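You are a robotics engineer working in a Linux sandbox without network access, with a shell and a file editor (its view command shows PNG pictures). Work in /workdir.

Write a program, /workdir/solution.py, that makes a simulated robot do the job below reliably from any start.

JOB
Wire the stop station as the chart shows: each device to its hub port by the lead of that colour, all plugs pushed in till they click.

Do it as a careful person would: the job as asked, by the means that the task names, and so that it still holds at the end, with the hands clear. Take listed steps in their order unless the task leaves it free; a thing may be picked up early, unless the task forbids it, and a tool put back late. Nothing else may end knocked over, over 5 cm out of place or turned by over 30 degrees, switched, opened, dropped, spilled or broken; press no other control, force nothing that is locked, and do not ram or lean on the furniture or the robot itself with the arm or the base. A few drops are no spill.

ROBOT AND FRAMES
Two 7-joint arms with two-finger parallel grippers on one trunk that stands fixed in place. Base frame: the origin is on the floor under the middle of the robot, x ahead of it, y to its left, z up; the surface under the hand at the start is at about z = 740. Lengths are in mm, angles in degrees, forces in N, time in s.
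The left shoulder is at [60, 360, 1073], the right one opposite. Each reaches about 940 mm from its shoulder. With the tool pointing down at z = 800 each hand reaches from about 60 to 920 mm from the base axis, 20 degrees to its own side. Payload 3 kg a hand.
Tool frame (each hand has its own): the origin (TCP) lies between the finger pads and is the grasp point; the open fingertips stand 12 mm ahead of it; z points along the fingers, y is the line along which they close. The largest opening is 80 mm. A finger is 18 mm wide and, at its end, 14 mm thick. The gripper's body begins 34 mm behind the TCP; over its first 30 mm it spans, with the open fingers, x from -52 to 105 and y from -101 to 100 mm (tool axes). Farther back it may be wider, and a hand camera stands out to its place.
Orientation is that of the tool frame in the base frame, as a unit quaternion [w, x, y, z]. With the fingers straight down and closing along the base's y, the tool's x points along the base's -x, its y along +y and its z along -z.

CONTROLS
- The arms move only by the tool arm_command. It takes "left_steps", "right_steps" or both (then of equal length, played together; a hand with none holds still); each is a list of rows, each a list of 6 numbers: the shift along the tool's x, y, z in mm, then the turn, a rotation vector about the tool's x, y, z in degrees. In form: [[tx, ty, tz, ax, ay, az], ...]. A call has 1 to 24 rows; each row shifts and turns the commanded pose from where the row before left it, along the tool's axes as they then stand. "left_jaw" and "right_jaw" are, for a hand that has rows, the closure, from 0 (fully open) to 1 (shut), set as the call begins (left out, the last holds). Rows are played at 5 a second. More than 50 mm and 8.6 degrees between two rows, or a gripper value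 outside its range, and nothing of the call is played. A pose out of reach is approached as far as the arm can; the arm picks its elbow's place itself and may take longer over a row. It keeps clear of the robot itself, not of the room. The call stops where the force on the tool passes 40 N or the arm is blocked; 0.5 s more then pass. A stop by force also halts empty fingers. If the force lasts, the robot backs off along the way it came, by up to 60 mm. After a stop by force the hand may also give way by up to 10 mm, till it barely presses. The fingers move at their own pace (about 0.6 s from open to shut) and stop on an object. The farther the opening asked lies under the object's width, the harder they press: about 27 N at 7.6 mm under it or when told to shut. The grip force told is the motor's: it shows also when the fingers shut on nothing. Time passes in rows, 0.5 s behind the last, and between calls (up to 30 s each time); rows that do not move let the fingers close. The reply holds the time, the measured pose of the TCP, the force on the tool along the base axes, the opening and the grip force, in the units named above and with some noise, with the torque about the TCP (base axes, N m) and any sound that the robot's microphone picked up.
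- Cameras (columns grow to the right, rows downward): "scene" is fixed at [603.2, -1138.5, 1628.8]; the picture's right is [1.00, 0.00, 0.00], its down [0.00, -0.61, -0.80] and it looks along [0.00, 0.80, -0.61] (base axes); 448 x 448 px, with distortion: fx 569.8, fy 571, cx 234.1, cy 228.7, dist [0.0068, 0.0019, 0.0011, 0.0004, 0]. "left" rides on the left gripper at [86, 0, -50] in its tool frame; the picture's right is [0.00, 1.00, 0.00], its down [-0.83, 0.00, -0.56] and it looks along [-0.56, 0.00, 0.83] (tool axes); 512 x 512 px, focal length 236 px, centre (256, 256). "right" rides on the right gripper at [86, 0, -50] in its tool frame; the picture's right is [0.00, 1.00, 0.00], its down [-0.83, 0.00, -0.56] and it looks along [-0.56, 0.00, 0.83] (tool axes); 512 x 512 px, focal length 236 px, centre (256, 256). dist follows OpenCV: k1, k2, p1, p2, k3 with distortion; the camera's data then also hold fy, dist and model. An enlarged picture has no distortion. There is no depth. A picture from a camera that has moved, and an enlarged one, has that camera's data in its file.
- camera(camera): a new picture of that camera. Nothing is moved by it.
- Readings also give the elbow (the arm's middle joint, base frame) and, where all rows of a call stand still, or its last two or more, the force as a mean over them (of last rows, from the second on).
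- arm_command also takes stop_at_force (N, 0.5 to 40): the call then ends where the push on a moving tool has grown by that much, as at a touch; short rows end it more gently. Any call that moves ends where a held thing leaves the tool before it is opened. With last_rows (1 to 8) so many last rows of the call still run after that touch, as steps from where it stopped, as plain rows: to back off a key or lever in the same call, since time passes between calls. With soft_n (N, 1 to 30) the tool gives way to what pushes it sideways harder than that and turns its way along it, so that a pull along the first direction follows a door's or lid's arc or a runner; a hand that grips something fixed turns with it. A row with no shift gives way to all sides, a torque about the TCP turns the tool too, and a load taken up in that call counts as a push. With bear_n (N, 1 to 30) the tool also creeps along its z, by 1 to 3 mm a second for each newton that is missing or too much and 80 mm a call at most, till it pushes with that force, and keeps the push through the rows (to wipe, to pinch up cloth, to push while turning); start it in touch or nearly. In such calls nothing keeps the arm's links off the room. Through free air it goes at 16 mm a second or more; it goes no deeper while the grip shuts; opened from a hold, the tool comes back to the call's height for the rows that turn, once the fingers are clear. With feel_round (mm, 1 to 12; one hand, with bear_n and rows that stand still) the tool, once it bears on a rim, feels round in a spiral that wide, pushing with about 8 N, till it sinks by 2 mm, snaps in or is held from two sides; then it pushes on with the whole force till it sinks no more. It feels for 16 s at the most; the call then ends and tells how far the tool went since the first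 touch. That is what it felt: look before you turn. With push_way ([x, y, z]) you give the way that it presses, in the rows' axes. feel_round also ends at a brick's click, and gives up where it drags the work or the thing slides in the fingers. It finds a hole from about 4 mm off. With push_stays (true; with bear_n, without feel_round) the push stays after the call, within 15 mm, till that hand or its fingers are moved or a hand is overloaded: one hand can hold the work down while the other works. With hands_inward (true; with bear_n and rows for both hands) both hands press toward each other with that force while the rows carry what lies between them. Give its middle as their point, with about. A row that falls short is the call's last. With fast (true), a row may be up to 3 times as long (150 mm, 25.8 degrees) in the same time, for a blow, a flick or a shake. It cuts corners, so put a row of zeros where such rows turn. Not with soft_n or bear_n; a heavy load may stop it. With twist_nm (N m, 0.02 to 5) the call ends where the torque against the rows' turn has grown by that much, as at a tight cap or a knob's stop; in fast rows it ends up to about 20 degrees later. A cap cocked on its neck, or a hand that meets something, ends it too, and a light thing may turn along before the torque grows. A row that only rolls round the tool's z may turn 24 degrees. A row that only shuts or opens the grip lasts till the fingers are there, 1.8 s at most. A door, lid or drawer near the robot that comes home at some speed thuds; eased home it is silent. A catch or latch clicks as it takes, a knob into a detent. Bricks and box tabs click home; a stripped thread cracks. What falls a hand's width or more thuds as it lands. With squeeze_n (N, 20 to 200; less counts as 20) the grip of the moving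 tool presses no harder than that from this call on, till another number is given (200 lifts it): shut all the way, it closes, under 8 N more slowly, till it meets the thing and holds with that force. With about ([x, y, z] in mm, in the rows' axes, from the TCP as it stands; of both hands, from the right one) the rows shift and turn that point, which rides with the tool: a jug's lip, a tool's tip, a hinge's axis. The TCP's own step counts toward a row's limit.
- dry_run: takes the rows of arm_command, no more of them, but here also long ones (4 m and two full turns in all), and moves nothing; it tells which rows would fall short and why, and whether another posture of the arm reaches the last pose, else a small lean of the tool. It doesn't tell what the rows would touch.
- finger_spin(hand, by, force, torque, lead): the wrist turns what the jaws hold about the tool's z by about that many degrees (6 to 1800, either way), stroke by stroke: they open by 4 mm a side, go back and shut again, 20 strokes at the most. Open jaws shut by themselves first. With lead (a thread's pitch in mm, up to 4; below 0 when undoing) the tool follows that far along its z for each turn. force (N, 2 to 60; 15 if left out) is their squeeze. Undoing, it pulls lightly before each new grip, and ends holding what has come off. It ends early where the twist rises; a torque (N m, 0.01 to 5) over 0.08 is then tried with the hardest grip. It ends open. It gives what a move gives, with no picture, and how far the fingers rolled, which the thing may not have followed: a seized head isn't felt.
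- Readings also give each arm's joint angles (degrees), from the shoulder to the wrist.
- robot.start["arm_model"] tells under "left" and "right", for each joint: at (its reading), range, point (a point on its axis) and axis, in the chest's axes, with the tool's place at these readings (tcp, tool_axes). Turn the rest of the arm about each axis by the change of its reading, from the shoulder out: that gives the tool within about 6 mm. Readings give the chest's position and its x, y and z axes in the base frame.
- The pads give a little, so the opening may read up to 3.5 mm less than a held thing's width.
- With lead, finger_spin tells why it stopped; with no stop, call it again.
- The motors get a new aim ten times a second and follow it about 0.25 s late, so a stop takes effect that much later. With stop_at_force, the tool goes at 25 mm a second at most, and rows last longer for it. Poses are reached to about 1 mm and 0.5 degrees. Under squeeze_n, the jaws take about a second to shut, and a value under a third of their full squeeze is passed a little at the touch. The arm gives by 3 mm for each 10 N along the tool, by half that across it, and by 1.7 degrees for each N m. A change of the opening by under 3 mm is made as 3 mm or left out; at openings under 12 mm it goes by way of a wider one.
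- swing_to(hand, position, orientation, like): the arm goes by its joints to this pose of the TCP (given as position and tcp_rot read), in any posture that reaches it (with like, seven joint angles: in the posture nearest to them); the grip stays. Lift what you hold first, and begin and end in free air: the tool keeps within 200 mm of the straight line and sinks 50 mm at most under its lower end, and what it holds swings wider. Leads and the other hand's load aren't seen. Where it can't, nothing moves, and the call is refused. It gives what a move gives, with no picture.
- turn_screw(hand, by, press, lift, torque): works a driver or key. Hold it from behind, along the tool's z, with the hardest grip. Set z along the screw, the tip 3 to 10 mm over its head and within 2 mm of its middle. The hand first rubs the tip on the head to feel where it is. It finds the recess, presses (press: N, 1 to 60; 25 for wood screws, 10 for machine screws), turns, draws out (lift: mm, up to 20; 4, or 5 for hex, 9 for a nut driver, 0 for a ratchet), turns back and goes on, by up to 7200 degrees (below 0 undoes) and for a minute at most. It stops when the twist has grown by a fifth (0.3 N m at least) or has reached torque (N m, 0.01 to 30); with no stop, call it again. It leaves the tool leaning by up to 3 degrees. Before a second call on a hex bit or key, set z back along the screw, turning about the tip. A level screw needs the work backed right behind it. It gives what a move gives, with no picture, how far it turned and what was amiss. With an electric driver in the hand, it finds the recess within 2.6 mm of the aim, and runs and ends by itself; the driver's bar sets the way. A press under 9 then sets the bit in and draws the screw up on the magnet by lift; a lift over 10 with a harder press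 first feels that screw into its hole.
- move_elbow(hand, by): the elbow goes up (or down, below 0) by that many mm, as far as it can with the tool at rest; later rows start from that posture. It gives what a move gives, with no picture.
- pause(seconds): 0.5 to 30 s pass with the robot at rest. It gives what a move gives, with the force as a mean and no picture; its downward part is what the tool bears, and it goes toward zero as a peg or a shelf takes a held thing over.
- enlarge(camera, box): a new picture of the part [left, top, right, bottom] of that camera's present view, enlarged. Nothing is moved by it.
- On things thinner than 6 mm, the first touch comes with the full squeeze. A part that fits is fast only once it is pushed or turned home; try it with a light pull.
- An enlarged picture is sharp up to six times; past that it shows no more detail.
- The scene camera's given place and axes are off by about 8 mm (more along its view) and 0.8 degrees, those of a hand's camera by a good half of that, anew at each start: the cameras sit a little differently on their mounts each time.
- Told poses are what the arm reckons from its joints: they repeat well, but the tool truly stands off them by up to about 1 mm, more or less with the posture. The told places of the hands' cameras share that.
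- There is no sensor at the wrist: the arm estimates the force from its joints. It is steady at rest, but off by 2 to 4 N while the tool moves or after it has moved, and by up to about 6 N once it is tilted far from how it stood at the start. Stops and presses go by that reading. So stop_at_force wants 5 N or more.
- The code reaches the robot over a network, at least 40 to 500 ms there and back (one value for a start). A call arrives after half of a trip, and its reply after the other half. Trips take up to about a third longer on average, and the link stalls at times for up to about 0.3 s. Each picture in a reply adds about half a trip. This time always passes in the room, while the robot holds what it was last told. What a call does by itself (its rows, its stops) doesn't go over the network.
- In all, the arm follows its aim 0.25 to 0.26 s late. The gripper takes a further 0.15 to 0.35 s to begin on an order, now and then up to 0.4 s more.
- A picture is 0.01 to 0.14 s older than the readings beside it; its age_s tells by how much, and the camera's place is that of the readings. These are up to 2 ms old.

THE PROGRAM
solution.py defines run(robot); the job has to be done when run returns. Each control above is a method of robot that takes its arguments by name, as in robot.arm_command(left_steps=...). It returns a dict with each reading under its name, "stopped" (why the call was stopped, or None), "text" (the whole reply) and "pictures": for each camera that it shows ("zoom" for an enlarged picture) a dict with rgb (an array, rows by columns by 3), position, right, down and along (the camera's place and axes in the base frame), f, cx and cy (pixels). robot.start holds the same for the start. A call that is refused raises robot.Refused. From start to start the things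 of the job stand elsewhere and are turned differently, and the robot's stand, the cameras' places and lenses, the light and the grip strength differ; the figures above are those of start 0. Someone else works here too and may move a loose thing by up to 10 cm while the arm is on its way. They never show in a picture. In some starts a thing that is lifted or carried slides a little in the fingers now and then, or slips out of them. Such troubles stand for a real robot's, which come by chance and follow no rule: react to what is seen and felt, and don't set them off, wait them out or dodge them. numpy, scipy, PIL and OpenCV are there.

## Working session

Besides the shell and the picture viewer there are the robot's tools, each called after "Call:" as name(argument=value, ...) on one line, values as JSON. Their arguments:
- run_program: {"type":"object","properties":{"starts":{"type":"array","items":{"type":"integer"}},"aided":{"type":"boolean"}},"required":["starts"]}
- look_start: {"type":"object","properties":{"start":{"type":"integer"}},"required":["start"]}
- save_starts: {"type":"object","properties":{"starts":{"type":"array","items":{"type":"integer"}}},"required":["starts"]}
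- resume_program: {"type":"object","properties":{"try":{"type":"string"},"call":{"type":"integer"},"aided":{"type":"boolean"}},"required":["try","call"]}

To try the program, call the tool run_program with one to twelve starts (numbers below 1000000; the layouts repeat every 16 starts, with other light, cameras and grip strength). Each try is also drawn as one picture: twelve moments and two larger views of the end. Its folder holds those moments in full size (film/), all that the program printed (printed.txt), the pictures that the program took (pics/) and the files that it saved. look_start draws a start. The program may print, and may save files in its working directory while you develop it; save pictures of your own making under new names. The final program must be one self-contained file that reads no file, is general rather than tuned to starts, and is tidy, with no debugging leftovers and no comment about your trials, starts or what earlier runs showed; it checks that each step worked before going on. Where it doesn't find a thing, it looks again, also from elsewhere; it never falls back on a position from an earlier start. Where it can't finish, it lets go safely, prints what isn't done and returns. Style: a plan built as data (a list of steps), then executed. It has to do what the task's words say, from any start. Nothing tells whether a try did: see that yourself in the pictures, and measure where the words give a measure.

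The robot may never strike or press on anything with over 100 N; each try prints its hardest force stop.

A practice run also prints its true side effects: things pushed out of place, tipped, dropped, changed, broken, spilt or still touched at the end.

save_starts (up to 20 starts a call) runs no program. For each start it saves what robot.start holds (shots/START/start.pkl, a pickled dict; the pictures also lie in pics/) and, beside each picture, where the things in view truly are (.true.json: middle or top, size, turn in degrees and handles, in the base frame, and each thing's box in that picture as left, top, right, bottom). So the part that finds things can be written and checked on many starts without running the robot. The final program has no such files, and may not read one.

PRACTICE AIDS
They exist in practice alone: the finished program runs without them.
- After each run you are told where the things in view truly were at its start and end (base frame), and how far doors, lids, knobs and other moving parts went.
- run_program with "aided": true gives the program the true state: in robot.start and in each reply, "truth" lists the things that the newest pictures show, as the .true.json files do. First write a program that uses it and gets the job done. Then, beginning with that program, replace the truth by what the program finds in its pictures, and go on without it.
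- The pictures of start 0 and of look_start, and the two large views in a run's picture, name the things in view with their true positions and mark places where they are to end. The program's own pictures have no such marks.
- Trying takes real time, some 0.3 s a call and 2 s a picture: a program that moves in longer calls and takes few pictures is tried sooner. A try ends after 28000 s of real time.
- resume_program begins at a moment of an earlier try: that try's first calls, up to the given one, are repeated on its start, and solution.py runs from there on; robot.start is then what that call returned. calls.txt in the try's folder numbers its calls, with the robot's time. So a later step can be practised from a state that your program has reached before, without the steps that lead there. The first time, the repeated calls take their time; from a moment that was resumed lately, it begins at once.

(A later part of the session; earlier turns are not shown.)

```bash
cd /workdir && wc -l src/*.py && cat build.sh && cat src/p0_head.py
```

```text
   89 src/dev.py
  162 src/p0_head.py
  109 src/p1_rail.py
  116 src/p2_chart.py
  175 src/p3_leads.py
  296 src/p4_station.py
  124 src/p5_arms.py
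  366 src/p6_job.py
 1437 total
#!/bin/bash
cd /workdir
cat src/p[0-9]_*.py > core.py
if [ "$1" = final ]; then grep -v '^ *NOTE(' core.py > solution.py; else cat core.py src/dev.py > solution.py; fi
python3 -m py_compile solution.py
"""Wires the stop station as its chart shows.

The hand cameras find the sockets by their labels and read the chart. One hand
lifts a lead by one of its plugs, the other takes the plug that then hangs
below it, and both are pushed in till they click.
"""
from collections import Counter
from contextlib import suppress
from dataclasses import dataclass, field
from itertools import product

import cv2
import numpy as np
from scipy import ndimage, optimize
from scipy.linalg import block_diag
from scipy.spatial import cKDTree
from scipy.spatial.transform import Rotation

HANDS = ("left", "right")
SIDE = {"left": 1, "right": -1}
OTHER = {"left": "right", "right": "left"}
COLOURS = ("red", "green", "blue", "yellow", "white")

# The bench and the parts, in mm.
TABLE = 740.0
SOCKET_HEIGHT = 45.0
SOCKET_OFFSETS = np.array([240.0, 165, 80, 40, 0, -40, -80, -165, -240, -315])
IS_PORT = np.abs(SOCKET_OFFSETS) < 100
LABEL_RISE = np.where(IS_PORT, 27.0, 28.2)      # from a socket up to the middle of its label
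LABEL_SIZES = np.where(IS_PORT[:, None], [18.0, 20.0], [46.0, 25.0])
HOUSING_RISE = np.where(IS_PORT, 43.0, 59.0)    # from a socket up to where a hand's brow clears its housing
PLUG_RADIUS = 7.5
PLUG_HALF = 30.0
BODY_FRONT, NUT_FRONT = 10.0, 19.0              # along a plug, from its middle
PLUG_PROFILE = ([-30.1, -30, -19.1, -19, 19, 19.1, 29.5, 29.6], [2.5, 3.5, 4.5, 7.5, 7.5, 5, 5, 0])
# A plug's edges: from and to along it, radius, from and to in degrees round it from the side that faces
# the camera, and how far the way across the edge leans toward the nose.
HELD_EDGES = ((-29.7, -29.7, 2.5, 0, 75, 0), (-18.5, -18.5, 7.5, 0, 135, 0),
              (10, 10, 7.2, 0, 50, 0), (19, 19, 7.4, 0, 50, 0))
BODY_EDGES = ((-17, 8, 7.45, 88, 88, 0), (-18.5, -18.5, 7.5, 95, 135, -0.5), (10, 10, 7.2, 0, 70, 1))
HANGING_EDGES = BODY_EDGES + ((12, 18, 7.4, 88, 88, 0), (19, 19, 7.4, 0, 70, 1), (29.5, 29.5, 5, 0, 80, 1))
CORD_RADIUS = 2.5
CORD_LENGTH = 375.0
CORD_STEP = 5.0

# A lead's colour as a multiple of the table's, and how well a plug must match its pattern.
TINTS = {"red": (1.57, 0.25, 0.20), "green": (0.33, 1.23, 0.52),
         "blue": (0.25, 0.67, 1.44), "yellow": (1.95, 1.47, 0.19)}
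PLUG_MATCH = 0.62

# Cells of a chart's row: left and right in lengths of its bar, top and bottom in rows.
NAME_BOX, DIGIT_BOX = (-0.83, 0.01, -0.6, 0.14), (1.04, 1.28, -0.7, 0.26)

# The hands.
FINGER_LINE = 0.29              # tangent of the angle from a hand camera's axis to the fingertips
CORD_GRIP = TABLE + 13.4        # height of the TCP with the fingertips just off the table
PITCH = 20.0                    # a hand leans back by this much to hold a level plug
PLUG_IN_HAND = np.array([9.0, 0.0, -8.0])       # the plug's middle from the TCP: ahead, left, up
PLUG_BOX = [186, 275, 326, 415]                 # the part of a hand's picture that shows its plug
BROW = np.array([-35.0, 0.0, -45.0])            # the point of a hand that comes nearest to a housing
HANDS_APART = 245.0             # the least distance of two upright hands side by side
STRETCH = (330.0, 797.0)        # least and most from the shoulder to the wrist
ELBOW_OUT = [-76, 47, 104, 129, -48, 73, 52]    # a posture that keeps the wrists bent and apart
WRIST = 207.0                   # from the TCP back to the wrist
WIDE_OPEN, PLUG_OPENING, CORD_OPENING, SHUT = 80.0, 29.0, 20.0, 0.0
HAND_BALLS = np.array([[0, y, z, 24] for y in (-80, -40, 0, 40, 80) for z in (-55, -85)]
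                      + [[0, 0, z, 55] for z in (-135, -180, -225)] + [[95, 0, -62, 22], [-30, 0, -62, 22]]
                      + [[0, y, -18, 15] for y in (-25, 0, 25)], float)

# A lead that hangs from a level plug.
HANG = np.array([76.0, 0.0, 366.0])             # from the hanging plug's middle to the held one's
CATCH_HEIGHT = TABLE + 135.0
CATCH_WAY = 120.0               # the fingers that take the hanging plug point inward by this much
DAB = np.array([14.0, 40.0])    # heights of that plug's middle, were there no table, between which it is stilled
CATCH_SLANTS = (-22.0, 30.0)
DOWN = np.array([0.0, 0.0, -1.0])
LOOSE_BOX = [156, 235, 356, 435]

PUSHES = ((24, 5), (28, 8), (30, 11))           # for each go at a socket: the force, and the width of the search

# Views of the rail: back from it, each hand's distance from its middle, height, yaw, pitch, roll.
OVERVIEWS = ((240, 20, 300), (200, -40, 280), (220, 70, 250))     # back from the rail, aside, height
SURVEY_POSES = ((185, 150, 170, -5, 30, 0), (100, 190, 160, -30, 0, 0),
                (60, 150, 105, 0, 15, 0), (110, 190, 125, 10, 25, 15))


class Trouble(Exception):
    """A step did not work out."""


def heading(yaw):
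    return np.array([np.cos(np.radians(yaw)), np.sin(np.radians(yaw))])


def bearing(vector):
    return np.degrees(np.arctan2(vector[..., 1], vector[..., 0]))


def wrap(angle, period=360.0):
    return (angle + period / 2) % period - period / 2


def turned(vectors, angle):
    return vectors @ np.array([heading(angle), heading(angle + 90)])


def at_height(xy, z):
    xy = np.asarray(xy, float)
    return np.concatenate([xy, np.full(xy.shape[:-1] + (1,), float(z))], -1)


def correlation(samples, pattern):
    samples = samples - samples.mean(-1, keepdims=True)
    pattern = pattern - pattern.mean()
    return samples @ pattern / (np.linalg.norm(samples, axis=-1) * np.linalg.norm(pattern) + 1e-6)


def point_tree(points):
    """For distances to these points on the table, of which there may be none."""
    return cKDTree(np.vstack([np.reshape(points, (-1, 2)), [[-1000, 0]]]))


# ---------------------------------------------------------------- pictures

class View:
    """A picture with its camera; `mount` corrects the camera's told pose."""

    def __init__(self, picture, hand, mount):
        self.rgb = np.asarray(picture["rgb"], np.float32)
        self.hand = hand
        self.focal = float(picture["f"])
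        self.centre = np.array([picture["cx"], picture["cy"]], float) - 0.5
        self.told_place = np.array(picture["position"], float)
        self.told_axes = np.array([picture[k] for k in ("right", "down", "along")], float)
        self.correct(mount)

    def correct(self, mount):
        self.place = self.told_place + mount[:3] @ self.told_axes
        self.axes = Rotation.from_rotvec(mount[3:], degrees=True).as_matrix() @ self.told_axes

    def project(self, points):
        local = (np.asarray(points, float) - self.place) @ self.axes.T
        return self.centre + self.focal * local[..., :2] / np.maximum(local[..., 2:], 1e-3)

    def rays(self, pixels):
        return at_height((np.asarray(pixels, float) - self.centre) / self.focal, 1.0) @ self.axes

    def clear_of_fingers(self, points):
        local = (points - self.place) @ self.axes.T
        return local[..., 1] < FINGER_LINE * local[..., 2]

    def sample(self, points, image=None):
        """The picture at a grid of points in space, and where it shows them."""
        pixels = self.project(points).astype(np.float32)
        shown = ((pixels > 1) & (pixels < len(self.rgb) - 2)).all(-1)
        image = self.rgb if image is None else image
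        return cv2.remap(image, pixels, None, cv2.INTER_LINEAR), shown


def upright_grid(x, ys, zs):
    z, y = np.meshgrid(zs, ys, indexing="ij")
    return np.stack([np.full_like(y, x), y, z], -1)
```

```bash
cd /workdir && cat src/p4_station.py
```

```text
# ---------------------------------------------------------------- poses and room

@dataclass
class Pose:
    place: np.ndarray
    axes: np.ndarray

    def moved(self, *shift):
        return Pose(self.place + np.array(shift, float), self.axes)

    def at_height(self, z):
        return Pose(at_height(self.place[:2], z), self.axes)

    def lean(self):
        """The shortest turn, as a vector in degrees, that brings fingers from straight down to these."""
        x, y, z = self.axes[:, 2]
        return np.array([y, -x, 0]) * np.degrees(np.arccos(np.clip(-z, -1, 1))) / max(np.hypot(x, y), 1e-9)

    def yaw(self):
        return bearing(Rotation.from_rotvec(-self.lean(), degrees=True).apply(-self.axes[:, 0]))

    def balls(self):
        return self.place + HAND_BALLS[:, :3] @ self.axes.T


def hand_pose(place, yaw=0.0, pitch=0.0, roll=0.0):
    """Fingers down and camera behind, then turned, rolled and leant back."""
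    turn = Rotation.from_euler("ZXY", [yaw, roll, -pitch], degrees=True).as_matrix()
    return Pose(np.array(place, float), turn * [-1, 1, -1])


def hold_of(place, tilt=0.0, yaw=0.0):
    """A plug's pose in the tool's frame, from where it sits ahead, left and up, and how its nose is raised."""
    level = hand_pose(place, 0, PITCH).axes.T
    return Pose(level @ place, level @ Rotation.from_euler("ZY", [yaw, -tilt], degrees=True).as_matrix())


USUAL_HOLD = hold_of(PLUG_IN_HAND)


def plug_pose(xy, z, yaw=0.0, roll=0.0, hold=USUAL_HOLD):
    """The pose of a hand whose plug lies level and has its middle there."""
    axes = Rotation.from_euler("ZX", [yaw, roll], degrees=True).as_matrix() @ hold.axes.T
    return Pose(at_height(xy, z) - axes @ hold.place, axes)


def catch_pose(hand, place, nose=DOWN, back=0.0):
    """The pose of a hand that takes a plug which hangs there; the fingers themselves right a sideways slant."""
    way = heading(-SIDE[hand] * CATCH_WAY)
    slant = np.clip(np.degrees(np.arctan2(nose[:2] @ way, -nose[2])), *CATCH_SLANTS)
    axes = Rotation.from_euler("ZY", [bearing(-way), 90 + slant], degrees=True).as_matrix() @ USUAL_HOLD.axes.T
    return Pose(place - axes @ USUAL_HOLD.place - at_height(back * way, 0), axes)


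class PlugFit:
    """Matches a plug's edges to a picture. A fit is its middle, its tilt and its yaw in a given frame."""

    def __init__(self, view, image, edges, frame):
        self.view, self.image, self.frame = view, image, frame
        points = []
        for first, last, radius, start, end, lean in edges:
            count = round(np.hypot(last - first, np.radians(end - start) * radius) / 1.3) + 1
            points += [(along, radius, side * angle, lean) for side in (1, -1) for along, angle
                       in zip(np.linspace(first, last, count), np.radians(np.linspace(start, end, count)))]
        self.along, self.radius, self.angle, self.lean = np.transpose(points)[..., None]

    def in_space(self, fits):
        noses = Rotation.from_euler("ZY", fits[..., [4, 3]] * [1, -1], degrees=True).apply([1, 0, 0])
        return self.frame.place + fits[..., :3] @ self.frame.axes.T, noses @ self.frame.axes.T

    def match(self, fits, width):
        middles, noses = (part[:, None] for part in self.in_space(np.atleast_2d(fits)))
        aside = np.cross(noses, self.view.place - middles)
        aside /= np.linalg.norm(aside, axis=-1, keepdims=True)
        outward = np.cos(self.angle) * np.cross(aside, noses) + np.sin(self.angle) * aside
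        edge, across = middles + self.along * noses + self.radius * outward, width * (outward + self.lean * noses)
        inner, outer = (self.view.sample(edge + side * across, self.image)[0] for side in (-1, 1))
        contrast = np.linalg.norm(np.atleast_3d(inner - outer), axis=-1)
        return (contrast / (contrast + 1)).mean(1)

    def best_of(self, fits, width):
        return fits[self.match(fits, width).argmax()]

    def polished(self, starts, steps, width):
        """The best fit near any of these, and how well it matches."""
        results = [optimize.minimize(lambda fit: -self.match(fit, width)[0], start, method="Nelder-Mead", options=dict(
            initial_simplex=start + np.vstack([np.zeros(5), steps]), xatol=0.05, fatol=1e-4)) for start in starts]
        best = min(results, key=lambda result: result.fun)
        return best.x, -best.fun


def softened(view):
    return cv2.GaussianBlur(np.sqrt(view.rgb), (0, 0), 1.3)


def find_hold(view, pose):
    """How the plug sits in the hand, from its edges in an enlarged picture."""
    level = Pose(pose.place, pose.axes @ hand_pose([0, 0, 0], 0, PITCH).axes.T)
    fitter = PlugFit(view, softened(view), HELD_EDGES, level)
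    shifts = np.array(list(product(range(-12, 13, 3), (-1, -0.5, 0, 0.5, 1), np.arange(-10, 7, 0.5), [0], [0])))
    starts = np.array([fitter.best_of(shifts + [*PLUG_IN_HAND, tilt, 0], 0.4) for tilt in range(-14, 31, 2)])
    fit, match = fitter.polished(starts[np.argsort(fitter.match(starts, 0.4))[-5:]], np.diag([2, 0.3, 0.3, 1.5, 1.5]), 0.2)
    NOTE("", "HOLD", fit, 100 * match)
    if match < 0.5:
        raise Trouble("the plug is not seen in the hand")
    return hold_of(fit[:3], *fit[3:])


def find_hanging(view, colour, near, spread):
    """The middle and the nose's way of the plug that hangs about there, or None."""
    ratio = cv2.GaussianBlur((view.rgb + 2) / (np.median(view.rgb, axis=(0, 1)) + 2), (0, 0), 1.5)
    coloured = np.clip(colour_shares(ratio)[colour] / 0.25, 0, 1).astype(np.float32)
    thickness = ndimage.distance_transform_edt(ndimage.binary_closing(coloured > 0.5, iterations=2))
    peaks = np.argwhere((thickness == ndimage.maximum_filter(thickness, 25)) & (thickness > 0))
    rays = view.rays(peaks[:, ::-1])
    places = view.place + rays * (view.focal * PLUG_RADIUS / thickness[tuple(peaks.T)])[:, None]
    places = places[np.linalg.norm(places - near, axis=1) < spread]
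    results = []
    while len(places) and len(results) < 3:
        place = places[np.linalg.norm(places - near, axis=1).argmin()]
        places = places[np.linalg.norm(places - place, axis=1) > 15]
        frame = Pose(place, Rotation.from_euler("Y", 90, degrees=True).as_matrix())
        sight = (place - view.place) @ frame.axes / np.linalg.norm(place - view.place)
        aside = np.cross(sight, [1, 0, 0]) / np.hypot(*sight[1:])
        steps = block_diag([6 * sight, aside, 2 * np.cross(aside, sight)], 6 * np.eye(2))
        rough = PlugFit(view, 3 * cv2.GaussianBlur(coloured, (0, 0), 4), BODY_EDGES, frame)
        tilts = np.array(list(product([0], [0], [0], range(-36, 37, 6), range(-36, 37, 6))), float)
        noses = rough.in_space(tilts)[1] @ frame.axes
        start = rough.best_of(np.concatenate([tilts + np.pad(along * noses, ((0, 0), (0, 2))) for along in range(-5, 14, 3)]), 1.5)
        start, overlap = rough.polished([start], steps, 1.2)
        fine = PlugFit(view, softened(view), HANGING_EDGES, frame)
        around = start + np.array(list(product(np.arange(-1, 1.1, 0.5), [0], np.arange(-1, 1.1, 0.25), *2 * [np.arange(-1, 1.1, 0.5)]))) @ steps
        fit, match = fine.polished(around[np.argsort(fine.match(around, 0.6))[-3:]], steps / 3, 0.3)
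        results.append((match + overlap, overlap, match, *fine.in_space(fit)))
    best = max(results, key=lambda result: result[0], default=None)
    NOTE("", "FIT", best)
    return best[3:] if best and best[1] > 0.4 and best[2] > 0.35 else None


@dataclass
class Station:
    sockets: np.ndarray
    edge: float                                     # x of the table's front edge
    wired: list = field(default_factory=list)

    @property
    def face(self):
        return self.sockets[:, 0].mean()

    @property
    def middle(self):
        return self.sockets[[0, -1], 1].mean()

    def beside(self, y, margin):
        return (y < self.sockets[0, 1] + margin) & (y > self.sockets[-1, 1] - margin)

    def hides(self, camera, cells):
        share = (self.face - camera[0]) / np.maximum(cells[..., 0] - camera[0], 1e-6)
        hit = camera + share[..., None] * (cells - camera)
        return (share < 1) & (hit[..., 2] > TABLE + 18) & self.beside(hit[..., 1], 70)

    def depth_under(self, points, wires=None, margin=25.0):
        """How deep points lie under the bows of plugged leads; below 0 in front of them."""
        points = np.atleast_2d(points)
        depth = np.full(len(points), -1000.0)
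        for wire in self.wired if wires is None else wires:
            ends = self.sockets[[wire.device, wire.port], 1]
            half = np.ptp(ends) / 2
            aside = np.maximum(np.abs(points[:, 1] - ends.mean()) - margin, 0) / half
            bow = 70 + (np.sqrt(max((CORD_LENGTH / 2) ** 2 - half ** 2, 900)) - 25) * (1 - aside ** 1.5)
            depth = np.maximum(depth, np.where(aside < 1, points[:, 0] - self.face + bow, -1000))
        return depth

    def room_for(self, pose):
        """How far a low hand stays from the rail, the plugs in it and the raised parts of their cords."""
        balls, radii = pose.balls(), HAND_BALLS[:, 3]
        room = np.where(self.beside(balls[:, 1], 100), self.face - balls[:, 0] - radii, 1000).min()
        for wire, (back, sag) in product(self.wired, ((15, 0), (40, 0), (65, 5), (90, 15))):
            points = self.sockets[[wire.device, wire.port]] - [back, 0, sag]
            room = min(room, (np.linalg.norm(balls - points[:, None], axis=-1) - radii).min() - PLUG_RADIUS)
        return room


# ---------------------------------------------------------------- choosing a way

@dataclass
class Taking:
    """The pose in which a hand takes a plug from the table."""
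    cost: float
    hand: str
    plug: Plug
    grip: Pose


@dataclass
class Drag:
    """The pose in which a hand pinches a cord, and those through which it draws it."""
    cost: float
    hand: str
    path: list


def cheapest(ways):
    return min(filter(None, ways), key=lambda way: way.cost, default=None)


def shortfall(value, enough):
    return np.maximum(0, enough - value)


class Planner:
    """Finds how a hand can get hold of one loose lead."""

    def __init__(self, arms, station, lead, clutter):
        self.arms, self.station, self.lead, self.others = arms, station, lead, point_tree(clutter)

    def finger_room(self, place, yaw, opening):
        """How far fingers that straddle this lead there stay from the rest of it and from other leads."""
        own = self.lead.points()
        beside = own[np.abs((own - place) @ heading(yaw + 90)) > opening / 2]
        feet = place + turned(np.array(list(product((-4, 4), np.linspace(-1, 1, 5) * (opening / 2 + 8)))), yaw)
        return min(self.others.query(feet)[0].min(), point_tree(beside).query(feet)[0].min() - 4) - 6

    def taking(self, plug, hands=HANDS):
        """The best way to take a plug where it lies, if there is one."""
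        station, ways = self.station, []
        for hand, twist in product(hands, (0, 7, -7, 14, -14)):
            grip = plug_pose(plug.place, TABLE + PLUG_RADIUS, plug.yaw + twist)
            reach = min(self.arms.spare_reach(hand, pose) for pose in (grip, grip.moved(0, 0, 80)))
            room = station.room_for(grip)
            if reach > 3 and room > 5 and plug.place[0] > station.edge + 5:
                fingers = self.finger_room(grip.place[:2], plug.yaw + twist, PLUG_OPENING)
                cost = (0.1 * abs(twist) + 0.3 * shortfall(fingers, 8) + 0.03 * shortfall(reach, 50)
                        + 0.1 * shortfall(room, 20) + 0.03 * shortfall(-station.depth_under(plug.place)[0], 0)
                        + 0.005 * abs(self.arms.wrist_turn(hand, grip)[1]) + 6 * shortfall(plug.score, 0.8))
                ways.append(fingers > 0 and Taking(cost, hand, plug, grip))
        return cheapest(ways)

    def takings(self):
        return list(filter(None, map(self.taking, self.lead.plugs)))

    def cut_off_by(self, wire):
        """Whether that wire, once it is in, would lie over each plug by which this lead can be taken."""
        plugs = [way.plug for way in self.takings()] or self.lead.plugs
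        return bool(plugs) and self.station.depth_under([plug.place for plug in plugs], [wire]).min() > 0

    def pinches(self, plug):
        """Spots where a plug's cord can be pinched, as (cost, x, y, yaw)."""
        for index in range(5, len(plug.cord) - 2):
            place, yaw = plug.cord[index], bearing(plug.cord[index - 2] - plug.cord[index + 2])
            fingers = self.finger_room(place, yaw, CORD_OPENING)
            if (fingers > 2 and place[0] > self.station.edge + 8
                    and self.station.room_for(hand_pose(at_height(place, CORD_GRIP), wrap(yaw, 180))) > 10):
                yield 0.1 * index + 0.3 * shortfall(fingers, 10), *place, yaw

    def drag_along(self, cost, places, yaws):
        """A drag through these places by the nearer hand, if that reaches them."""
        hand = "left" if places[0][1] + places[-1][1] > 0 else "right"
        easiest = np.mean(yaws) + 75 * SIDE[hand]
        path = [hand_pose(at_height(place, CORD_GRIP), yaw + wrap(easiest, 180) - easiest)
                for place, yaw in zip(places, yaws)]
        if all(self.arms.spare_reach(hand, pose) > 5 and self.station.room_for(pose) > 10 for pose in path):
            return Drag(cost, hand, path)
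        return None

    def dragging(self, wires):
        """The best drag by the cord that leaves a plug fit to be taken, and clear of these wires."""
        station, best = self.station, None
        for plug in self.lead.plugs:
            pinch = min(self.pinches(plug), default=None)
            if pinch is None:
                continue
            pinch_cost, *place, yaw = pinch
            bar = plug.place - place
            for swerve, length in product(range(-105, 106, 15), range(45, 300, 20)):
                along = np.linspace(0, length, 5)
                places = place - np.outer(along, heading(bearing(bar) + swerve))
                turns = swerve - trailing_angle(swerve, along / np.linalg.norm(bar))
                left = Plug(places[-1] + turned(bar, turns[-1]), plug.yaw + turns[-1])
                cost = (pinch_cost + 0.006 * length + 0.01 * abs(turns[-1])
                        + 0.1 * shortfall(-station.depth_under(left.place, wires)[0], 25)
                        + 0.08 * shortfall(left.place[0] - station.edge, 80)
                        + 0.1 * shortfall(places[-1, 0] - station.edge, 15)
                        + 0.15 * shortfall(self.others.query(left.points())[0].min(), 35))
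                taking = (not best or cost < best.cost) and Planner(
                    self.arms, station, Lead([p for p in self.lead.plugs if p is not plug], 0), self.others.data).taking(left)
                if taking:
                    best = cheapest([best, self.drag_along(cost + taking.cost, places, yaw + turns)])
        return best


def trailing_angle(start, travel):
    """The angle between a straight track and a thing that is towed along it, after so many of its lengths."""
    return 2 * np.degrees(np.arctan(np.tan(np.radians(start) / 2) * np.exp(-travel)))
```

```bash
cd /workdir && cat src/p5_arms.py && cat src/dev.py 2>/dev/null || cat dev.py
```

```text
# ---------------------------------------------------------------- the arms

class Arms:
    """Moves the hands to poses in the base frame and takes their pictures."""

    def __init__(self, robot):
        self.robot, self.state = robot, robot.start
        self.mounts = {hand: np.zeros(6) for hand in HANDS}
        self.shoulders = {hand: np.add(robot.start["chest position"], robot.start["arm_model"][hand]["point"][1])
                          for hand in HANDS}

    def pose(self, hand):
        w, x, y, z = self.state[hand + "_tcp_rot"]
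        return Pose(np.array(self.state[hand + "_position"], float), Rotation.from_quat([x, y, z, w]).as_matrix())

    def width(self, hand):
        return self.state[hand + "_width"]

    def holds_plug(self, hand):
        return abs(self.width(hand) - 2 * PLUG_RADIUS) < 3.5

    def wrist_turn(self, hand, pose):
        """The way from the shoulder to a pose, and how far outward from it the hand is turned there."""
        way = bearing(pose.place - self.shoulders[hand])
        return way, wrap(SIDE[hand] * (pose.yaw() - way) + 55) - 55

    def spare_reach(self, hand, pose):
        """How far the arm stays from the ends of its reach, and its wrist from the ends of its turn."""
        stretch = np.linalg.norm(pose.place - self.shoulders[hand] - WRIST * pose.axes[:, 2])
        _, outward = self.wrist_turn(hand, pose)
        return min(STRETCH[1] - stretch, stretch - STRETCH[0], 3 * (0.115 * stretch - 4 - outward), 3 * (225 + outward))

    def within_reach(self, hand, pose):
        """The pose, shifted level toward or away from the shoulder as far as the arm's reach asks for."""
        wrist = pose.place - self.shoulders[hand] - WRIST * pose.axes[:, 2]
        least, most = np.sqrt(np.maximum(np.add(STRETCH, [25, -25]) ** 2 - wrist[2] ** 2, 0))
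        level = np.linalg.norm(wrist[:2])
        return pose.moved(*wrist[:2] * (np.clip(level, least, most) / level - 1), 0)

    def look(self, hand, box=None):
        reply = self.robot.camera(camera=hand) if box is None else self.robot.enlarge(camera=hand, box=box)
        return View(next(iter(reply["pictures"].values())), hand, self.mounts[hand])

    def call(self, control, **options):
        try:
            self.state = getattr(self.robot, control)(**options)
        except self.robot.Refused as refusal:
            raise Trouble(f"a move was refused: {refusal}") from refusal
        return self.state

    def command(self, rows, openings=None, **options):
        options.update({hand + "_steps": np.asarray(steps, float).tolist() for hand, steps in rows.items()})
        options.update({hand + "_jaw": 1 - opening / WIDE_OPEN for hand, opening in (openings or {}).items()})
        return self.call("arm_command", **options)

    def put_elbows_out(self):
        """Brings arms whose posture has drifted back to the usual one; the hands end where they are."""
        for hand in HANDS:
            if np.abs(np.subtract(self.state[hand + "_joint angles"], ELBOW_OUT)[[2, 4]]).max() > 14:
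                self.call("swing_to", hand=hand, position=self.state[hand + "_position"],
                          orientation=self.state[hand + "_tcp_rot"], like=ELBOW_OUT)

    def set_opening(self, hand, opening):
        self.command({hand: np.zeros((1, 6))}, {hand: opening})

    def rows_along(self, paths, pace):
        """Rows that ease the hands together through their lists of poses, the way round that the wrists can turn."""
        def coordinates(hand, pose):
            way, outward = self.wrist_turn(hand, pose)
            return [*pose.place, *pose.lean()[:2], way + SIDE[hand] * outward]

        knots = np.array([[coordinates(hand, pose) for pose in [self.pose(hand)] + path] for hand, path in paths.items()])
        legs = np.diff(knots, axis=1)
        lengths = np.maximum(np.linalg.norm(legs[..., :3], axis=-1) / pace, np.linalg.norm(legs[..., 3:], axis=-1) / 7.6)
        marks = np.concatenate([[0], np.cumsum(lengths.max(0) + 1e-6)])
        even = np.linspace(0, 1, int(np.ceil(1.3 * marks[-1])) + 1)
        done = marks[-1] * (even + np.sin(np.pi / 2 * even) ** 2) / 2
        rows = {}
        for hand, columns in zip(paths, knots.swapaxes(1, 2)):
            track = np.transpose([np.interp(done, marks, column) for column in columns])
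            turn = (Rotation.from_rotvec(at_height(track[:, 3:5], 0), degrees=True)
                    * Rotation.from_euler("ZY", np.column_stack([track[:, 5], np.full(len(done), 180)]), degrees=True))
            rows[hand] = np.hstack([turn[:-1].inv().apply(np.diff(track[:, :3], axis=0)),
                                    (turn[:-1].inv() * turn[1:]).as_rotvec(degrees=True)])
        return rows

    def move(self, goals, openings=None, pace=49.0, **options):
        """Takes each hand to a pose or through a list of poses, by at most `pace` mm a row."""
        paths = {hand: goal if isinstance(goal, list) else [goal] for hand, goal in goals.items()}
        rows = self.rows_along(paths, pace)
        for first in range(0, len(next(iter(rows.values()))), 24):
            stopped = self.command({h: rows[h][first:first + 24] for h in rows}, openings, **options)["stopped"]
            if stopped:
                raise Trouble(stopped)
        for hand, path in paths.items():
            if np.linalg.norm(self.pose(hand).place - path[-1].place) > 8:
                raise Trouble(f"the {hand} hand did not arrive")

    def rise(self, height):
        """Brings hands that are lower up to a height."""
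        poses = {hand: self.pose(hand) for hand in HANDS}
        goals = {hand: self.within_reach(hand, pose.at_height(height)) for hand, pose in poses.items()
                 if pose.place[2] < height - 10}
        if goals:
            self.move(goals)

    def lower(self, hand, pose):
        """Brings the hand down to a pose, the last stretch gently."""
        self.move({hand: pose.moved(0, 0, 17)}, pace=20.0)
        self.move({hand: pose}, pace=3.0, stop_at_force=15)

    def put_down(self, hand, pose):
        """Lowers the hand till it is at a pose or meets something, and lets go."""
        with suppress(Trouble):
            self.move({hand: pose}, pace=4.0, stop_at_force=10)
        self.let_go(hand)

    def let_go(self, hand):
        """Opens the fingers a little and draws them back along their length."""
        self.set_opening(hand, max(PLUG_OPENING - 3, self.width(hand)))
        pose = self.pose(hand)
        self.move({hand: pose.moved(*(-70 * pose.axes[:, 2]))}, pace=30.0)


# ---- development wrapper (not part of the final program)
import pickle as _pk, time as _time, traceback as _tb
_LOG = []
_OUT = open("trace.txt", "w")
np.set_printoptions(precision=1, suppress=True, linewidth=200)


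def _say(*a):
    print(*a, file=_OUT, flush=True)


def _fmt(x):
    if isinstance(x, Plug):
        return "plug(%.0f,%.0f,%.0f deg,%.2f)" % (*x.place, x.yaw, x.score)
    if isinstance(x, Taking):
        return "take %s %.1f %s" % (x.hand, x.cost, _fmt(x.plug))
    if isinstance(x, Drag):
        return "drag %s %.1f %s -> %s" % (x.hand, x.cost, x.path[0].place[:2].round(), [x.path[len(x.path) // 2].place[:2].round().tolist(), x.path[-1].place[:2].round().tolist()])
    if isinstance(x, tuple) and len(x) == 3 and isinstance(x[1], Wire):
        return "%.1f %s %s" % (x[0], x[1].colour, _fmt(x[2]))
    if isinstance(x, dict) and x and isinstance(next(iter(x.values())), Planner):
        return "\n" + "\n".join("      %s %s buried %d" % (c, [_fmt(p) + str(len(p.cord)) for p in pl.lead.plugs], pl.lead.buried) for c, pl in x.items())
    return str(x)


def NOTE(*a):
    _say("  #", *[_fmt(x) for x in a])
    if a and isinstance(a[0], str) and a[0]:
        _Spy.step = a[0]


def CATCH(job, hand, place):
    arms = job.arms
    for i in range(3):
        arms.look(hand, LOOSE_BOX)
        ps = [t for t in _LOG[-1]["truth"] if t["name"].startswith(job.wire.colour + " plug")]
        t = min(ps, key=lambda t: t["centre"][2])
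        NOTE("", "HANG", hand, np.array(t["centre"]) - place, t.get("tilt"))
        if i == 1:
            arms.move({hand: catch_pose(hand, np.array(t["centre"]))}, pace=8.0)


class _Spy:
    step = ""

    def __init__(s, r):
        s._r, s.start, s.Refused, s.n, s.state = r, r.start, r.Refused, 0, r.start
        s.truth = None

    def __getattr__(s, name):
        def call(**k):
            s.n += 1
            rep = getattr(s._r, name)(**k)
            if name in ("camera", "enlarge"):
                _LOG.append(dict(tag="%d %s" % (s.n, s.step), n=s.n, hand=k["camera"], pic=next(iter(rep["pictures"].values())), truth=rep.get("truth"),
                                 state={a: b for a, b in s.state.items() if a not in ("pictures", "arm_model")}, box=k.get("box")))
                _say(s.n, name, k["camera"])
            elif "left_position" in rep:
                s.state = rep
                for h in HANDS:
                    if h + "_steps" in k or k.get("hand") == h:
                        held = ""
                        if rep.get("truth") and 5 < rep[h + "_width"] < 20:
                            w, x, y, z = rep[h + "_tcp_rot"]; R = (Rotation.from_quat([x, y, z, w]).as_matrix() * [-1, 1, -1]) @ Rotation.from_euler("y", PITCH, degrees=True).as_matrix()
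                            for t in rep["truth"]:
                                d = np.array(t["centre"]) - rep[h + "_position"]
                                if "plug" in t["name"] and np.linalg.norm(d) < 25:
                                    held += " held %s tilt %s" % (d @ R, t.get("tilt"))
                        _say(s.n, "t", rep["t"], h[0], rep[h + "_position"], "F", rep[h + "_wrist_force"], "w", rep[h + "_width"], held, (rep["stopped"] or "")[:150], rep.get("heard", ""))
                if "out of reach" in rep["text"] or "would" in rep["text"]:
                    _say("SHORT", [l for l in rep["text"].split("\n") if "reach" in l or "would" in l], rep["left_joint angles"], rep["right_joint angles"])
            return rep
        return call


_run = run


def run(robot):
    spy = _Spy(robot)
    try:
        _run(spy)
    except Exception:
        _say(_tb.format_exc())
        raise
    finally:
        _pk.dump(_LOG, open("log.pkl", "wb"))
```

```bash
cd /workdir && cat src/p6_job.py
```

```text
# ---------------------------------------------------------------- the job

class Job:
    """The steps of the plan, and what they have found out so far."""

    def __init__(self, robot):
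        self.arms = Arms(robot)
        self.station = self.label_texts = None
        self.wires = []
        self.wire = self.way = None         # the lead in work, and how it is got hold of
        self.holding = set()                # the hands that have a plug of it
        self.spot = None                    # a bare place over which it is hung
        self.setbacks = Counter()           # by a lead's colour and the kind of way that was tried
        self.failures = 0                   # since the last lead was plugged in

    def open_wires(self):
        return [wire for wire in self.wires if wire not in self.station.wired]

    def look_with_both(self, x, y, apart, z, yaw=0, pitch=0, roll=0):
        self.arms.rise(TABLE + 150)
        self.arms.move({hand: hand_pose([x, y + side * apart, z], side * yaw, pitch, side * roll)
                        for hand, side in SIDE.items()}, dict.fromkeys(HANDS, WIDE_OPEN))
        return [self.arms.look(hand) for hand in HANDS]

    def overview(self, face, middle):
        back, aside, height = OVERVIEWS[self.failures % len(OVERVIEWS)]
        views = self.look_with_both(face - back, middle + aside, 220, TABLE + height)
        self.arms.put_elbows_out()
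        return views

    def survey(self):
        """Finds the sockets, the table's edge and the cameras' true mounts."""
        views = self.overview(780, -20)
        self.arms.put_elbows_out()
        labels = find_rail(views)
        face, middle = labels[:, 0].mean(), labels[[0, -1], 1].mean()
        for back, apart, height, *angles in SURVEY_POSES:
            views += self.look_with_both(face - back, middle, apart, TABLE + height, *angles)
        self.arms.mounts, labels = calibrate(views, labels)
        self.label_texts = [label_writing(views, *label) for label in zip(labels, LABEL_SIZES, 2 - IS_PORT)]
        edge = find_edge(self.overview(face, middle), face)
        self.station = Station(labels - np.outer(LABEL_RISE, [0, 0, 1]), edge)
        NOTE(self.station.face, self.station.sockets[4], edge)

    def read_chart(self):
        """Reads the chart from enlarged pictures, till two readings agree."""
        face, readings = self.station.face, []
        for back, apart in ((140, 150), (190, 165), (110, 230)):
            for view in self.look_with_both(face - back, self.station.middle / 2, apart, TABLE + 340, 0, 48):
                try:
                    close = self.arms.look(view.hand, chart_box(view, find_bars(view, face)))
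                    wires = read_rows(close, find_bars(close, face), self.label_texts)
                except Trouble as trouble:
                    NOTE(trouble)
                    continue
                if wires in readings:
                    self.wires = wires
                    NOTE(wires)
                    return
                readings.append(wires)
        raise Trouble("the chart cannot be read")

    def planners(self, maps, colours):
        """A planner for each of these leads, from the map that shows it best."""
        leads = {colour: max((m.lead(colour) for m in maps), key=Lead.clearness) for colour in colours}
        covered = {colour: np.concatenate([m.covered(colour) for m in maps]) for colour in COLOURS}
        covered.update({colour: np.concatenate([covered[colour], lead.points()]) for colour, lead in leads.items()})
        return {colour: Planner(self.arms, self.station, lead,
                                np.concatenate([covered[c] for c in COLOURS if c != colour]))
                for colour, lead in leads.items()}

    def scan(self):
        station = self.station
        maps = [TableMap(view, station, [station.edge - 90, view.place[1] - 480],
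                         [station.face + 60, view.place[1] + 480], 1.5)
                for view in self.overview(station.face, station.middle)]
        return self.planners(maps, [wire.colour for wire in self.open_wires()])

    def close_look(self, hand, place):
        return TableMap(self.arms.look(hand), self.station, place - 140, place + 140, 1.0)

    def choose_way(self, planners):
        """The wire to work on next and how: its plug is taken, or it is first drawn to where that can be done."""
        def rated(wire, way, extra=0.0):
            buried = min(planners[wire.colour].lead.buried, 4)
            return way and (way.cost + extra + 3 * buried + 4 * self.setbacks[wire.colour, type(way)], wire, way)

        def best_of(options):
            return min(filter(None, options), key=lambda option: option[0], default=None)

        def best_drag(wires):
            return best_of(rated(wire, planners[wire.colour].dragging(self.wires), 6) for wire in wires)

        wires = self.open_wires()
        cut_off = {wire.colour: [other for other in wires if other is not wire and planners[other.colour].cut_off_by(wire)]
                   for wire in wires}
        best = best_of(rated(wire, cheapest(planners[wire.colour].takings()), 4 * len(cut_off[wire.colour]))
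                       for wire in wires)
        NOTE("", best, {c: [w.colour for w in ws] for c, ws in cut_off.items()})
        if best and cut_off[best[1].colour]:
            best = best_drag([w for w in cut_off[best[1].colour] if self.setbacks[w.colour, Drag] < 2]) or best
        elif not best or best[0] > 8:
            best = best_of([best, best_drag(wires)])
        if not best:
            raise Trouble("no lead lies where it can be taken")
        return best[1:]

    def lay_out(self):
        """Chooses the lead to take, and first draws aside those that it would lie over."""
        while not self.holding:
            self.wire = None
            planners = self.scan()
            self.wire, self.way = self.choose_way(planners)
            NOTE("", "WAY", self.wire.colour, self.way, planners)
            if isinstance(self.way, Taking):
                spots = np.array(list(product(self.station.face - [215, 235, 255], range(-60, 61, 20))))
                bare = np.minimum(planners[self.wire.colour].others.query(spots)[0], 45)
                self.spot = spots[(bare - 0.05 * np.linalg.norm(spots - spots[3], axis=1)).argmax()]
                return
            self.draw(self.way)
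            self.setbacks[self.wire.colour, Drag] += 1
            if self.setbacks[self.wire.colour, Drag] > 3:
                raise Trouble(f"the {self.wire.colour} lead does not come free")

    def waiting_pose(self, hand, other_ys):
        y = max([SIDE[hand] * y + 420 for y in other_ys] + [240])
        return hand_pose([self.station.face - 260, SIDE[hand] * y, TABLE + 260])

    def draw(self, drag):
        """Pinches the cord and draws it over the table."""
        arms, hand, grip = self.arms, drag.hand, drag.path[0]
        waiting = self.waiting_pose(OTHER[hand], [pose.place[1] for pose in drag.path])
        arms.move({hand: grip.moved(0, 0, 85), OTHER[hand]: waiting}, {hand: CORD_OPENING})
        seen = self.close_look(hand, grip.place[:2]).covered(self.wire.colour)
        near = seen[np.linalg.norm(seen - grip.place[:2], axis=1) < 10]
        if len(near) < 25:
            raise Trouble(f"the {self.wire.colour} lead has moved")
        path = [pose.moved(*(near.mean(0) - grip.place[:2]), 0) for pose in drag.path]
        arms.lower(hand, path[0])
        arms.set_opening(hand, SHUT)
        if not 1 < arms.width(hand) < 7:
            raise Trouble(f"the {self.wire.colour} cord was missed")
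        arms.move({hand: [pose.moved(0, 0, 16) for pose in path]}, pace=12.0)
        arms.put_down(hand, path[-1].moved(0, 0, 3))

    def take_plug(self):
        """Looks at the chosen plug from close by, and takes it as it lies then."""
        if self.holding:
            return
        arms, hand, colour, way = self.arms, self.way.hand, self.wire.colour, self.way
        hover = arms.within_reach(hand, way.grip.moved(*(-15 * heading(way.grip.yaw())), 80))
        arms.move({hand: [hover.moved(0, 0, 45), hover],
                   OTHER[hand]: 2 * [self.waiting_pose(OTHER[hand], [hover.place[1], self.spot[1]])]}, {hand: PLUG_OPENING})
        planner = self.planners([self.close_look(hand, way.plug.place)], [colour])[colour]
        NOTE("", way.plug, *planner.lead.plugs)
        way = cheapest(planner.taking(plug, [hand]) for plug in planner.lead.plugs
                       if np.linalg.norm(plug.place - way.plug.place) < 20 and abs(wrap(plug.yaw - way.plug.yaw)) < 25)
        if not way:
            raise Trouble(f"the {colour} plug does not lie as it did")
        arms.lower(hand, way.grip)
        self.close_on_plug(hand)

    def close_on_plug(self, hand):
        self.arms.set_opening(hand, SHUT)
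        if not self.arms.holds_plug(hand):
            raise Trouble(f"the {self.wire.colour} plug was missed")
        self.holding.add(hand)

    def check_held(self):
        if not all(map(self.arms.holds_plug, self.holding)):
            raise Trouble(f"a {self.wire.colour} plug has slipped out")

    def hanging_pose(self, height):
        """The hand from whose plug the other one hangs over the bare spot at this height."""
        return plug_pose(self.spot + HANG[:2], height + HANG[2])

    def hoist(self):
        """Lifts the held plug till the other one hangs free."""
        arms, (hand,) = self.arms, self.holding
        here, top = arms.pose(hand), self.hanging_pose(CATCH_HEIGHT)
        if here.place[2] < top.place[2] - 150:
            start = here.moved(*(-30 * here.axes[:, 2]))
            arms.move({hand: [start] + [arms.within_reach(hand, start.at_height(TABLE + z)) for z in (250, 460)]}, pace=22.0)
            self.check_held()
        arms.move({hand: top}, pace=16.0)
        self.check_held()

    def catch_other_plug(self):
        """Stills the hanging plug by dabbing it on the table, and takes it with the free hand."""
        arms, (holder,) = self.arms, self.holding
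        hand, place = OTHER[holder], at_height(self.spot, CATCH_HEIGHT)
        arms.move({hand: catch_pose(hand, place, 110)}, {hand: WIDE_OPEN})
        for _ in range(4):
            for height, pace in zip(DAB, (7.0, 2.0)):
                arms.move({holder: self.hanging_pose(TABLE + height)}, pace=pace)
        arms.move({holder: self.hanging_pose(CATCH_HEIGHT)}, pace=8.0)
        self.check_held()
        arms.move({hand: catch_pose(hand, place)}, pace=15.0)
        CATCH(self, hand, place)
        self.close_on_plug(hand)

    def door_pose(self, hand, back=0.0, up=0.0, hold=USUAL_HOLD):
        """The hand with its plug's nose just before its socket."""
        x, y, z = self.station.sockets[self.wire.socket(hand)]
        return plug_pose([x - PLUG_HALF - 6 - back, y], z + up, hold=hold)

    def standby_pose(self, hand):
        """Where a hand keeps its plug while the other one works at its socket."""
        span = np.ptp(self.station.sockets[[self.wire.device, self.wire.port], 1])
        return self.door_pose(hand, 25, 45).moved(0, SIDE[hand] * max(0, HANDS_APART + 15 - span), 0)

    def carry_to_rail(self):
        """Brings the hands side by side, then before the sockets."""
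        arms, first = self.arms, self.wire.hand_at(self.wire.device)
        goals = {first: self.door_pose(first, 15, 45), OTHER[first]: self.standby_pose(OTHER[first])}
        x, y = self.station.face - 130, self.spot[1]
        arms.move({hand: [plug_pose((x, y + side * 140), 0.45 * arms.pose(hand).place[2] + 0.55 * (TABLE + 170)), goals[hand]]
                   for hand, side in SIDE.items()}, pace=25.0)
        self.check_held()

    def plug_in(self, socket):
        """Sets the plug straight before its socket, feels it in and pushes till it clicks."""
        arms, hand, hold = self.arms, self.wire.hand_at(socket), USUAL_HOLD
        for push, spiral in PUSHES:
            arms.move({hand: self.door_pose(hand, 15, 8, hold)}, pace=20.0)
            self.check_held()
            hold = find_hold(arms.look(hand, PLUG_BOX), arms.pose(hand))
            door = self.door_pose(hand, hold=hold)
            if (door.place + door.axes @ BROW)[2] < self.station.sockets[socket, 2] + HOUSING_RISE[socket] - 1:
                raise Trouble(f"the {self.wire.colour} plug has slid too far in the fingers")
            arms.move({hand: [door.moved(-8, 0, 0), door]}, pace=8.0)
            self.check_held()
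            reply = arms.command({hand: np.zeros((4, 6))}, bear_n=push, feel_round=spiral,
                                 push_way=door.axes[0].tolist())
            NOTE(arms.pose(hand).place - door.place)
            if "snap" in reply.get("heard", ""):
                self.wire.seats[hand] = arms.pose(hand)
                self.holding.remove(hand)
                arms.let_go(hand)
                return
            arms.move({hand: arms.pose(hand).moved(-25, 0, 0)}, pace=8.0)
        raise Trouble(f"the {self.wire.colour} plug does not click in")

    def plug_into_device(self):
        self.plug_in(self.wire.device)
        hand = self.wire.hand_at(self.wire.device)
        self.arms.move({hand: self.waiting_pose(hand, [self.station.sockets[self.wire.port, 1]])})

    def plug_into_hub(self):
        self.arms.move({self.wire.hand_at(self.wire.port): self.door_pose(self.wire.hand_at(self.wire.port), 15, 40)})
        self.plug_in(self.wire.port)
        self.station.wired.append(self.wire)
        self.wire, self.way, self.failures = None, None, 0

    def inspect(self):
        """Looks that all plugs which were pushed in still stand in their sockets."""
        station = self.station
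        views = self.look_with_both(station.face - 120, station.middle, 150, TABLE + 200, 0, 10)
        for wire in station.wired:
            out = [hand for hand in HANDS
                   if not any(shows_plug(view, station.sockets[wire.socket(hand)], wire.colour) for view in views)]
            if out:
                station.wired.remove(wire)
                self.wire, wire.seats = wire, {hand: wire.seats[hand] for hand in HANDS if hand not in out}
                raise Trouble(f"a {wire.colour} plug has come out")

    def keep_one_plug(self):
        """Frees and clears away the hands but for one, which has the lead by a plug or is to pull that out."""
        arms = self.arms
        if self.wire:
            self.setbacks[self.wire.colour, type(self.way)] += 1
        held = sorted(filter(arms.holds_plug, self.holding), key=lambda hand: arms.pose(hand).place[2])
        seated = list(self.wire.seats if self.wire else [])
        self.holding = set() if seated else set(held[-1:])
        for hand in set(HANDS) - self.holding:
            pose = arms.pose(hand)
            with suppress(Trouble):
                if hand in held:
                    arms.move({hand: pose.moved(-25, 0, 0)}, pace=8.0)
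                if hand in held or pose.place[2] < TABLE + 190:
                    arms.let_go(hand)
        for hand in {*seated, *self.holding}:
            ys = [self.spot[1], arms.pose(hand).place[1], self.station.sockets[self.wire.socket(hand), 1]]
            arms.move({OTHER[hand]: [arms.pose(OTHER[hand]).moved(0, 20 * SIDE[OTHER[hand]], 50),
                                     self.waiting_pose(OTHER[hand], ys)]})

    def pull_out(self):
        """Pulls out a plug whose lead has come loose at its other end, so that it can be hung up again."""
        arms = self.arms
        if self.wire and self.wire.seats:
            (hand, seat), = self.wire.seats.items()
            arms.move({hand: seat.moved(*(-70 * seat.axes[:, 2]))}, {hand: PLUG_OPENING - 3})
            arms.lower(hand, seat.moved(-3, 0, 0))
            self.close_on_plug(hand)
            self.wire.seats = {}
            arms.move({hand: seat.moved(-35, 0, 0)}, pace=4.0)

    def lay_down(self):
        """Lays a held lead down along the table."""
        for hand in list(self.holding):
            self.hoist()
            self.holding.clear()
            end = plug_pose(self.spot + [20, SIDE[hand] * 260], TABLE + PLUG_RADIUS + 3, -SIDE[hand] * 20)
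            self.arms.move({hand: [self.hanging_pose(TABLE + 25), end.moved(0, 0, 230), end.moved(0, 0, 25)]}, pace=16.0)
            self.arms.put_down(hand, end)

    def start_afresh(self):
        """After every third failure the lead is laid down, to be taken anew."""
        if self.failures % 3 == 0:
            self.lay_down()

    def clear_hands(self):
        if not self.holding:
            self.arms.rise(TABLE + 200)

    def all_wired(self):
        return not self.open_wires()


# ---------------------------------------------------------------- the plan

@dataclass
class Stage:
    """Steps that are gone through till a goal is reached, or till they have failed so often in a row."""
    goal: str
    steps: list
    reached: callable
    patience: int


PLAN = [
    Stage("finding the sockets", [Job.survey], lambda job: job.station, 3),
    Stage("reading the chart", [Job.read_chart], lambda job: job.wires, 2),
    Stage("plugging in the leads", [Job.lay_out, Job.take_plug, Job.hoist, Job.catch_other_plug, Job.carry_to_rail,
                                    Job.plug_into_device, Job.plug_into_hub, Job.inspect], Job.all_wired, 12),
]
RECOVERY = [Job.keep_one_plug, Job.pull_out, Job.start_afresh, Job.clear_hands]
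MOST_ROUNDS = 40


def run(robot):
    job = Job(robot)
    for stage in PLAN:
        job.failures = 0
        for _ in range(MOST_ROUNDS):
            if stage.reached(job) or job.failures >= stage.patience:
                break
            try:
                for step in stage.steps:
                    NOTE(step.__name__)
                    step(job)
            except Trouble as trouble:
                NOTE("TROUBLE", step.__name__, trouble, job.arms.look("left") and job.arms.look("right") and "")
                job.failures += 1
                for step in RECOVERY:
                    try:
                        NOTE(step.__name__)
                        step(job)
                    except Trouble as trouble:
                        NOTE("TROUBLE recover", step.__name__, trouble)
        if not stage.reached(job):
            print(f"Not done: {stage.goal}.", *(f"The {wire.colour} lead is not in." for wire in job.open_wires()))
            return
    print("All leads are plugged in as the chart shows.")
```

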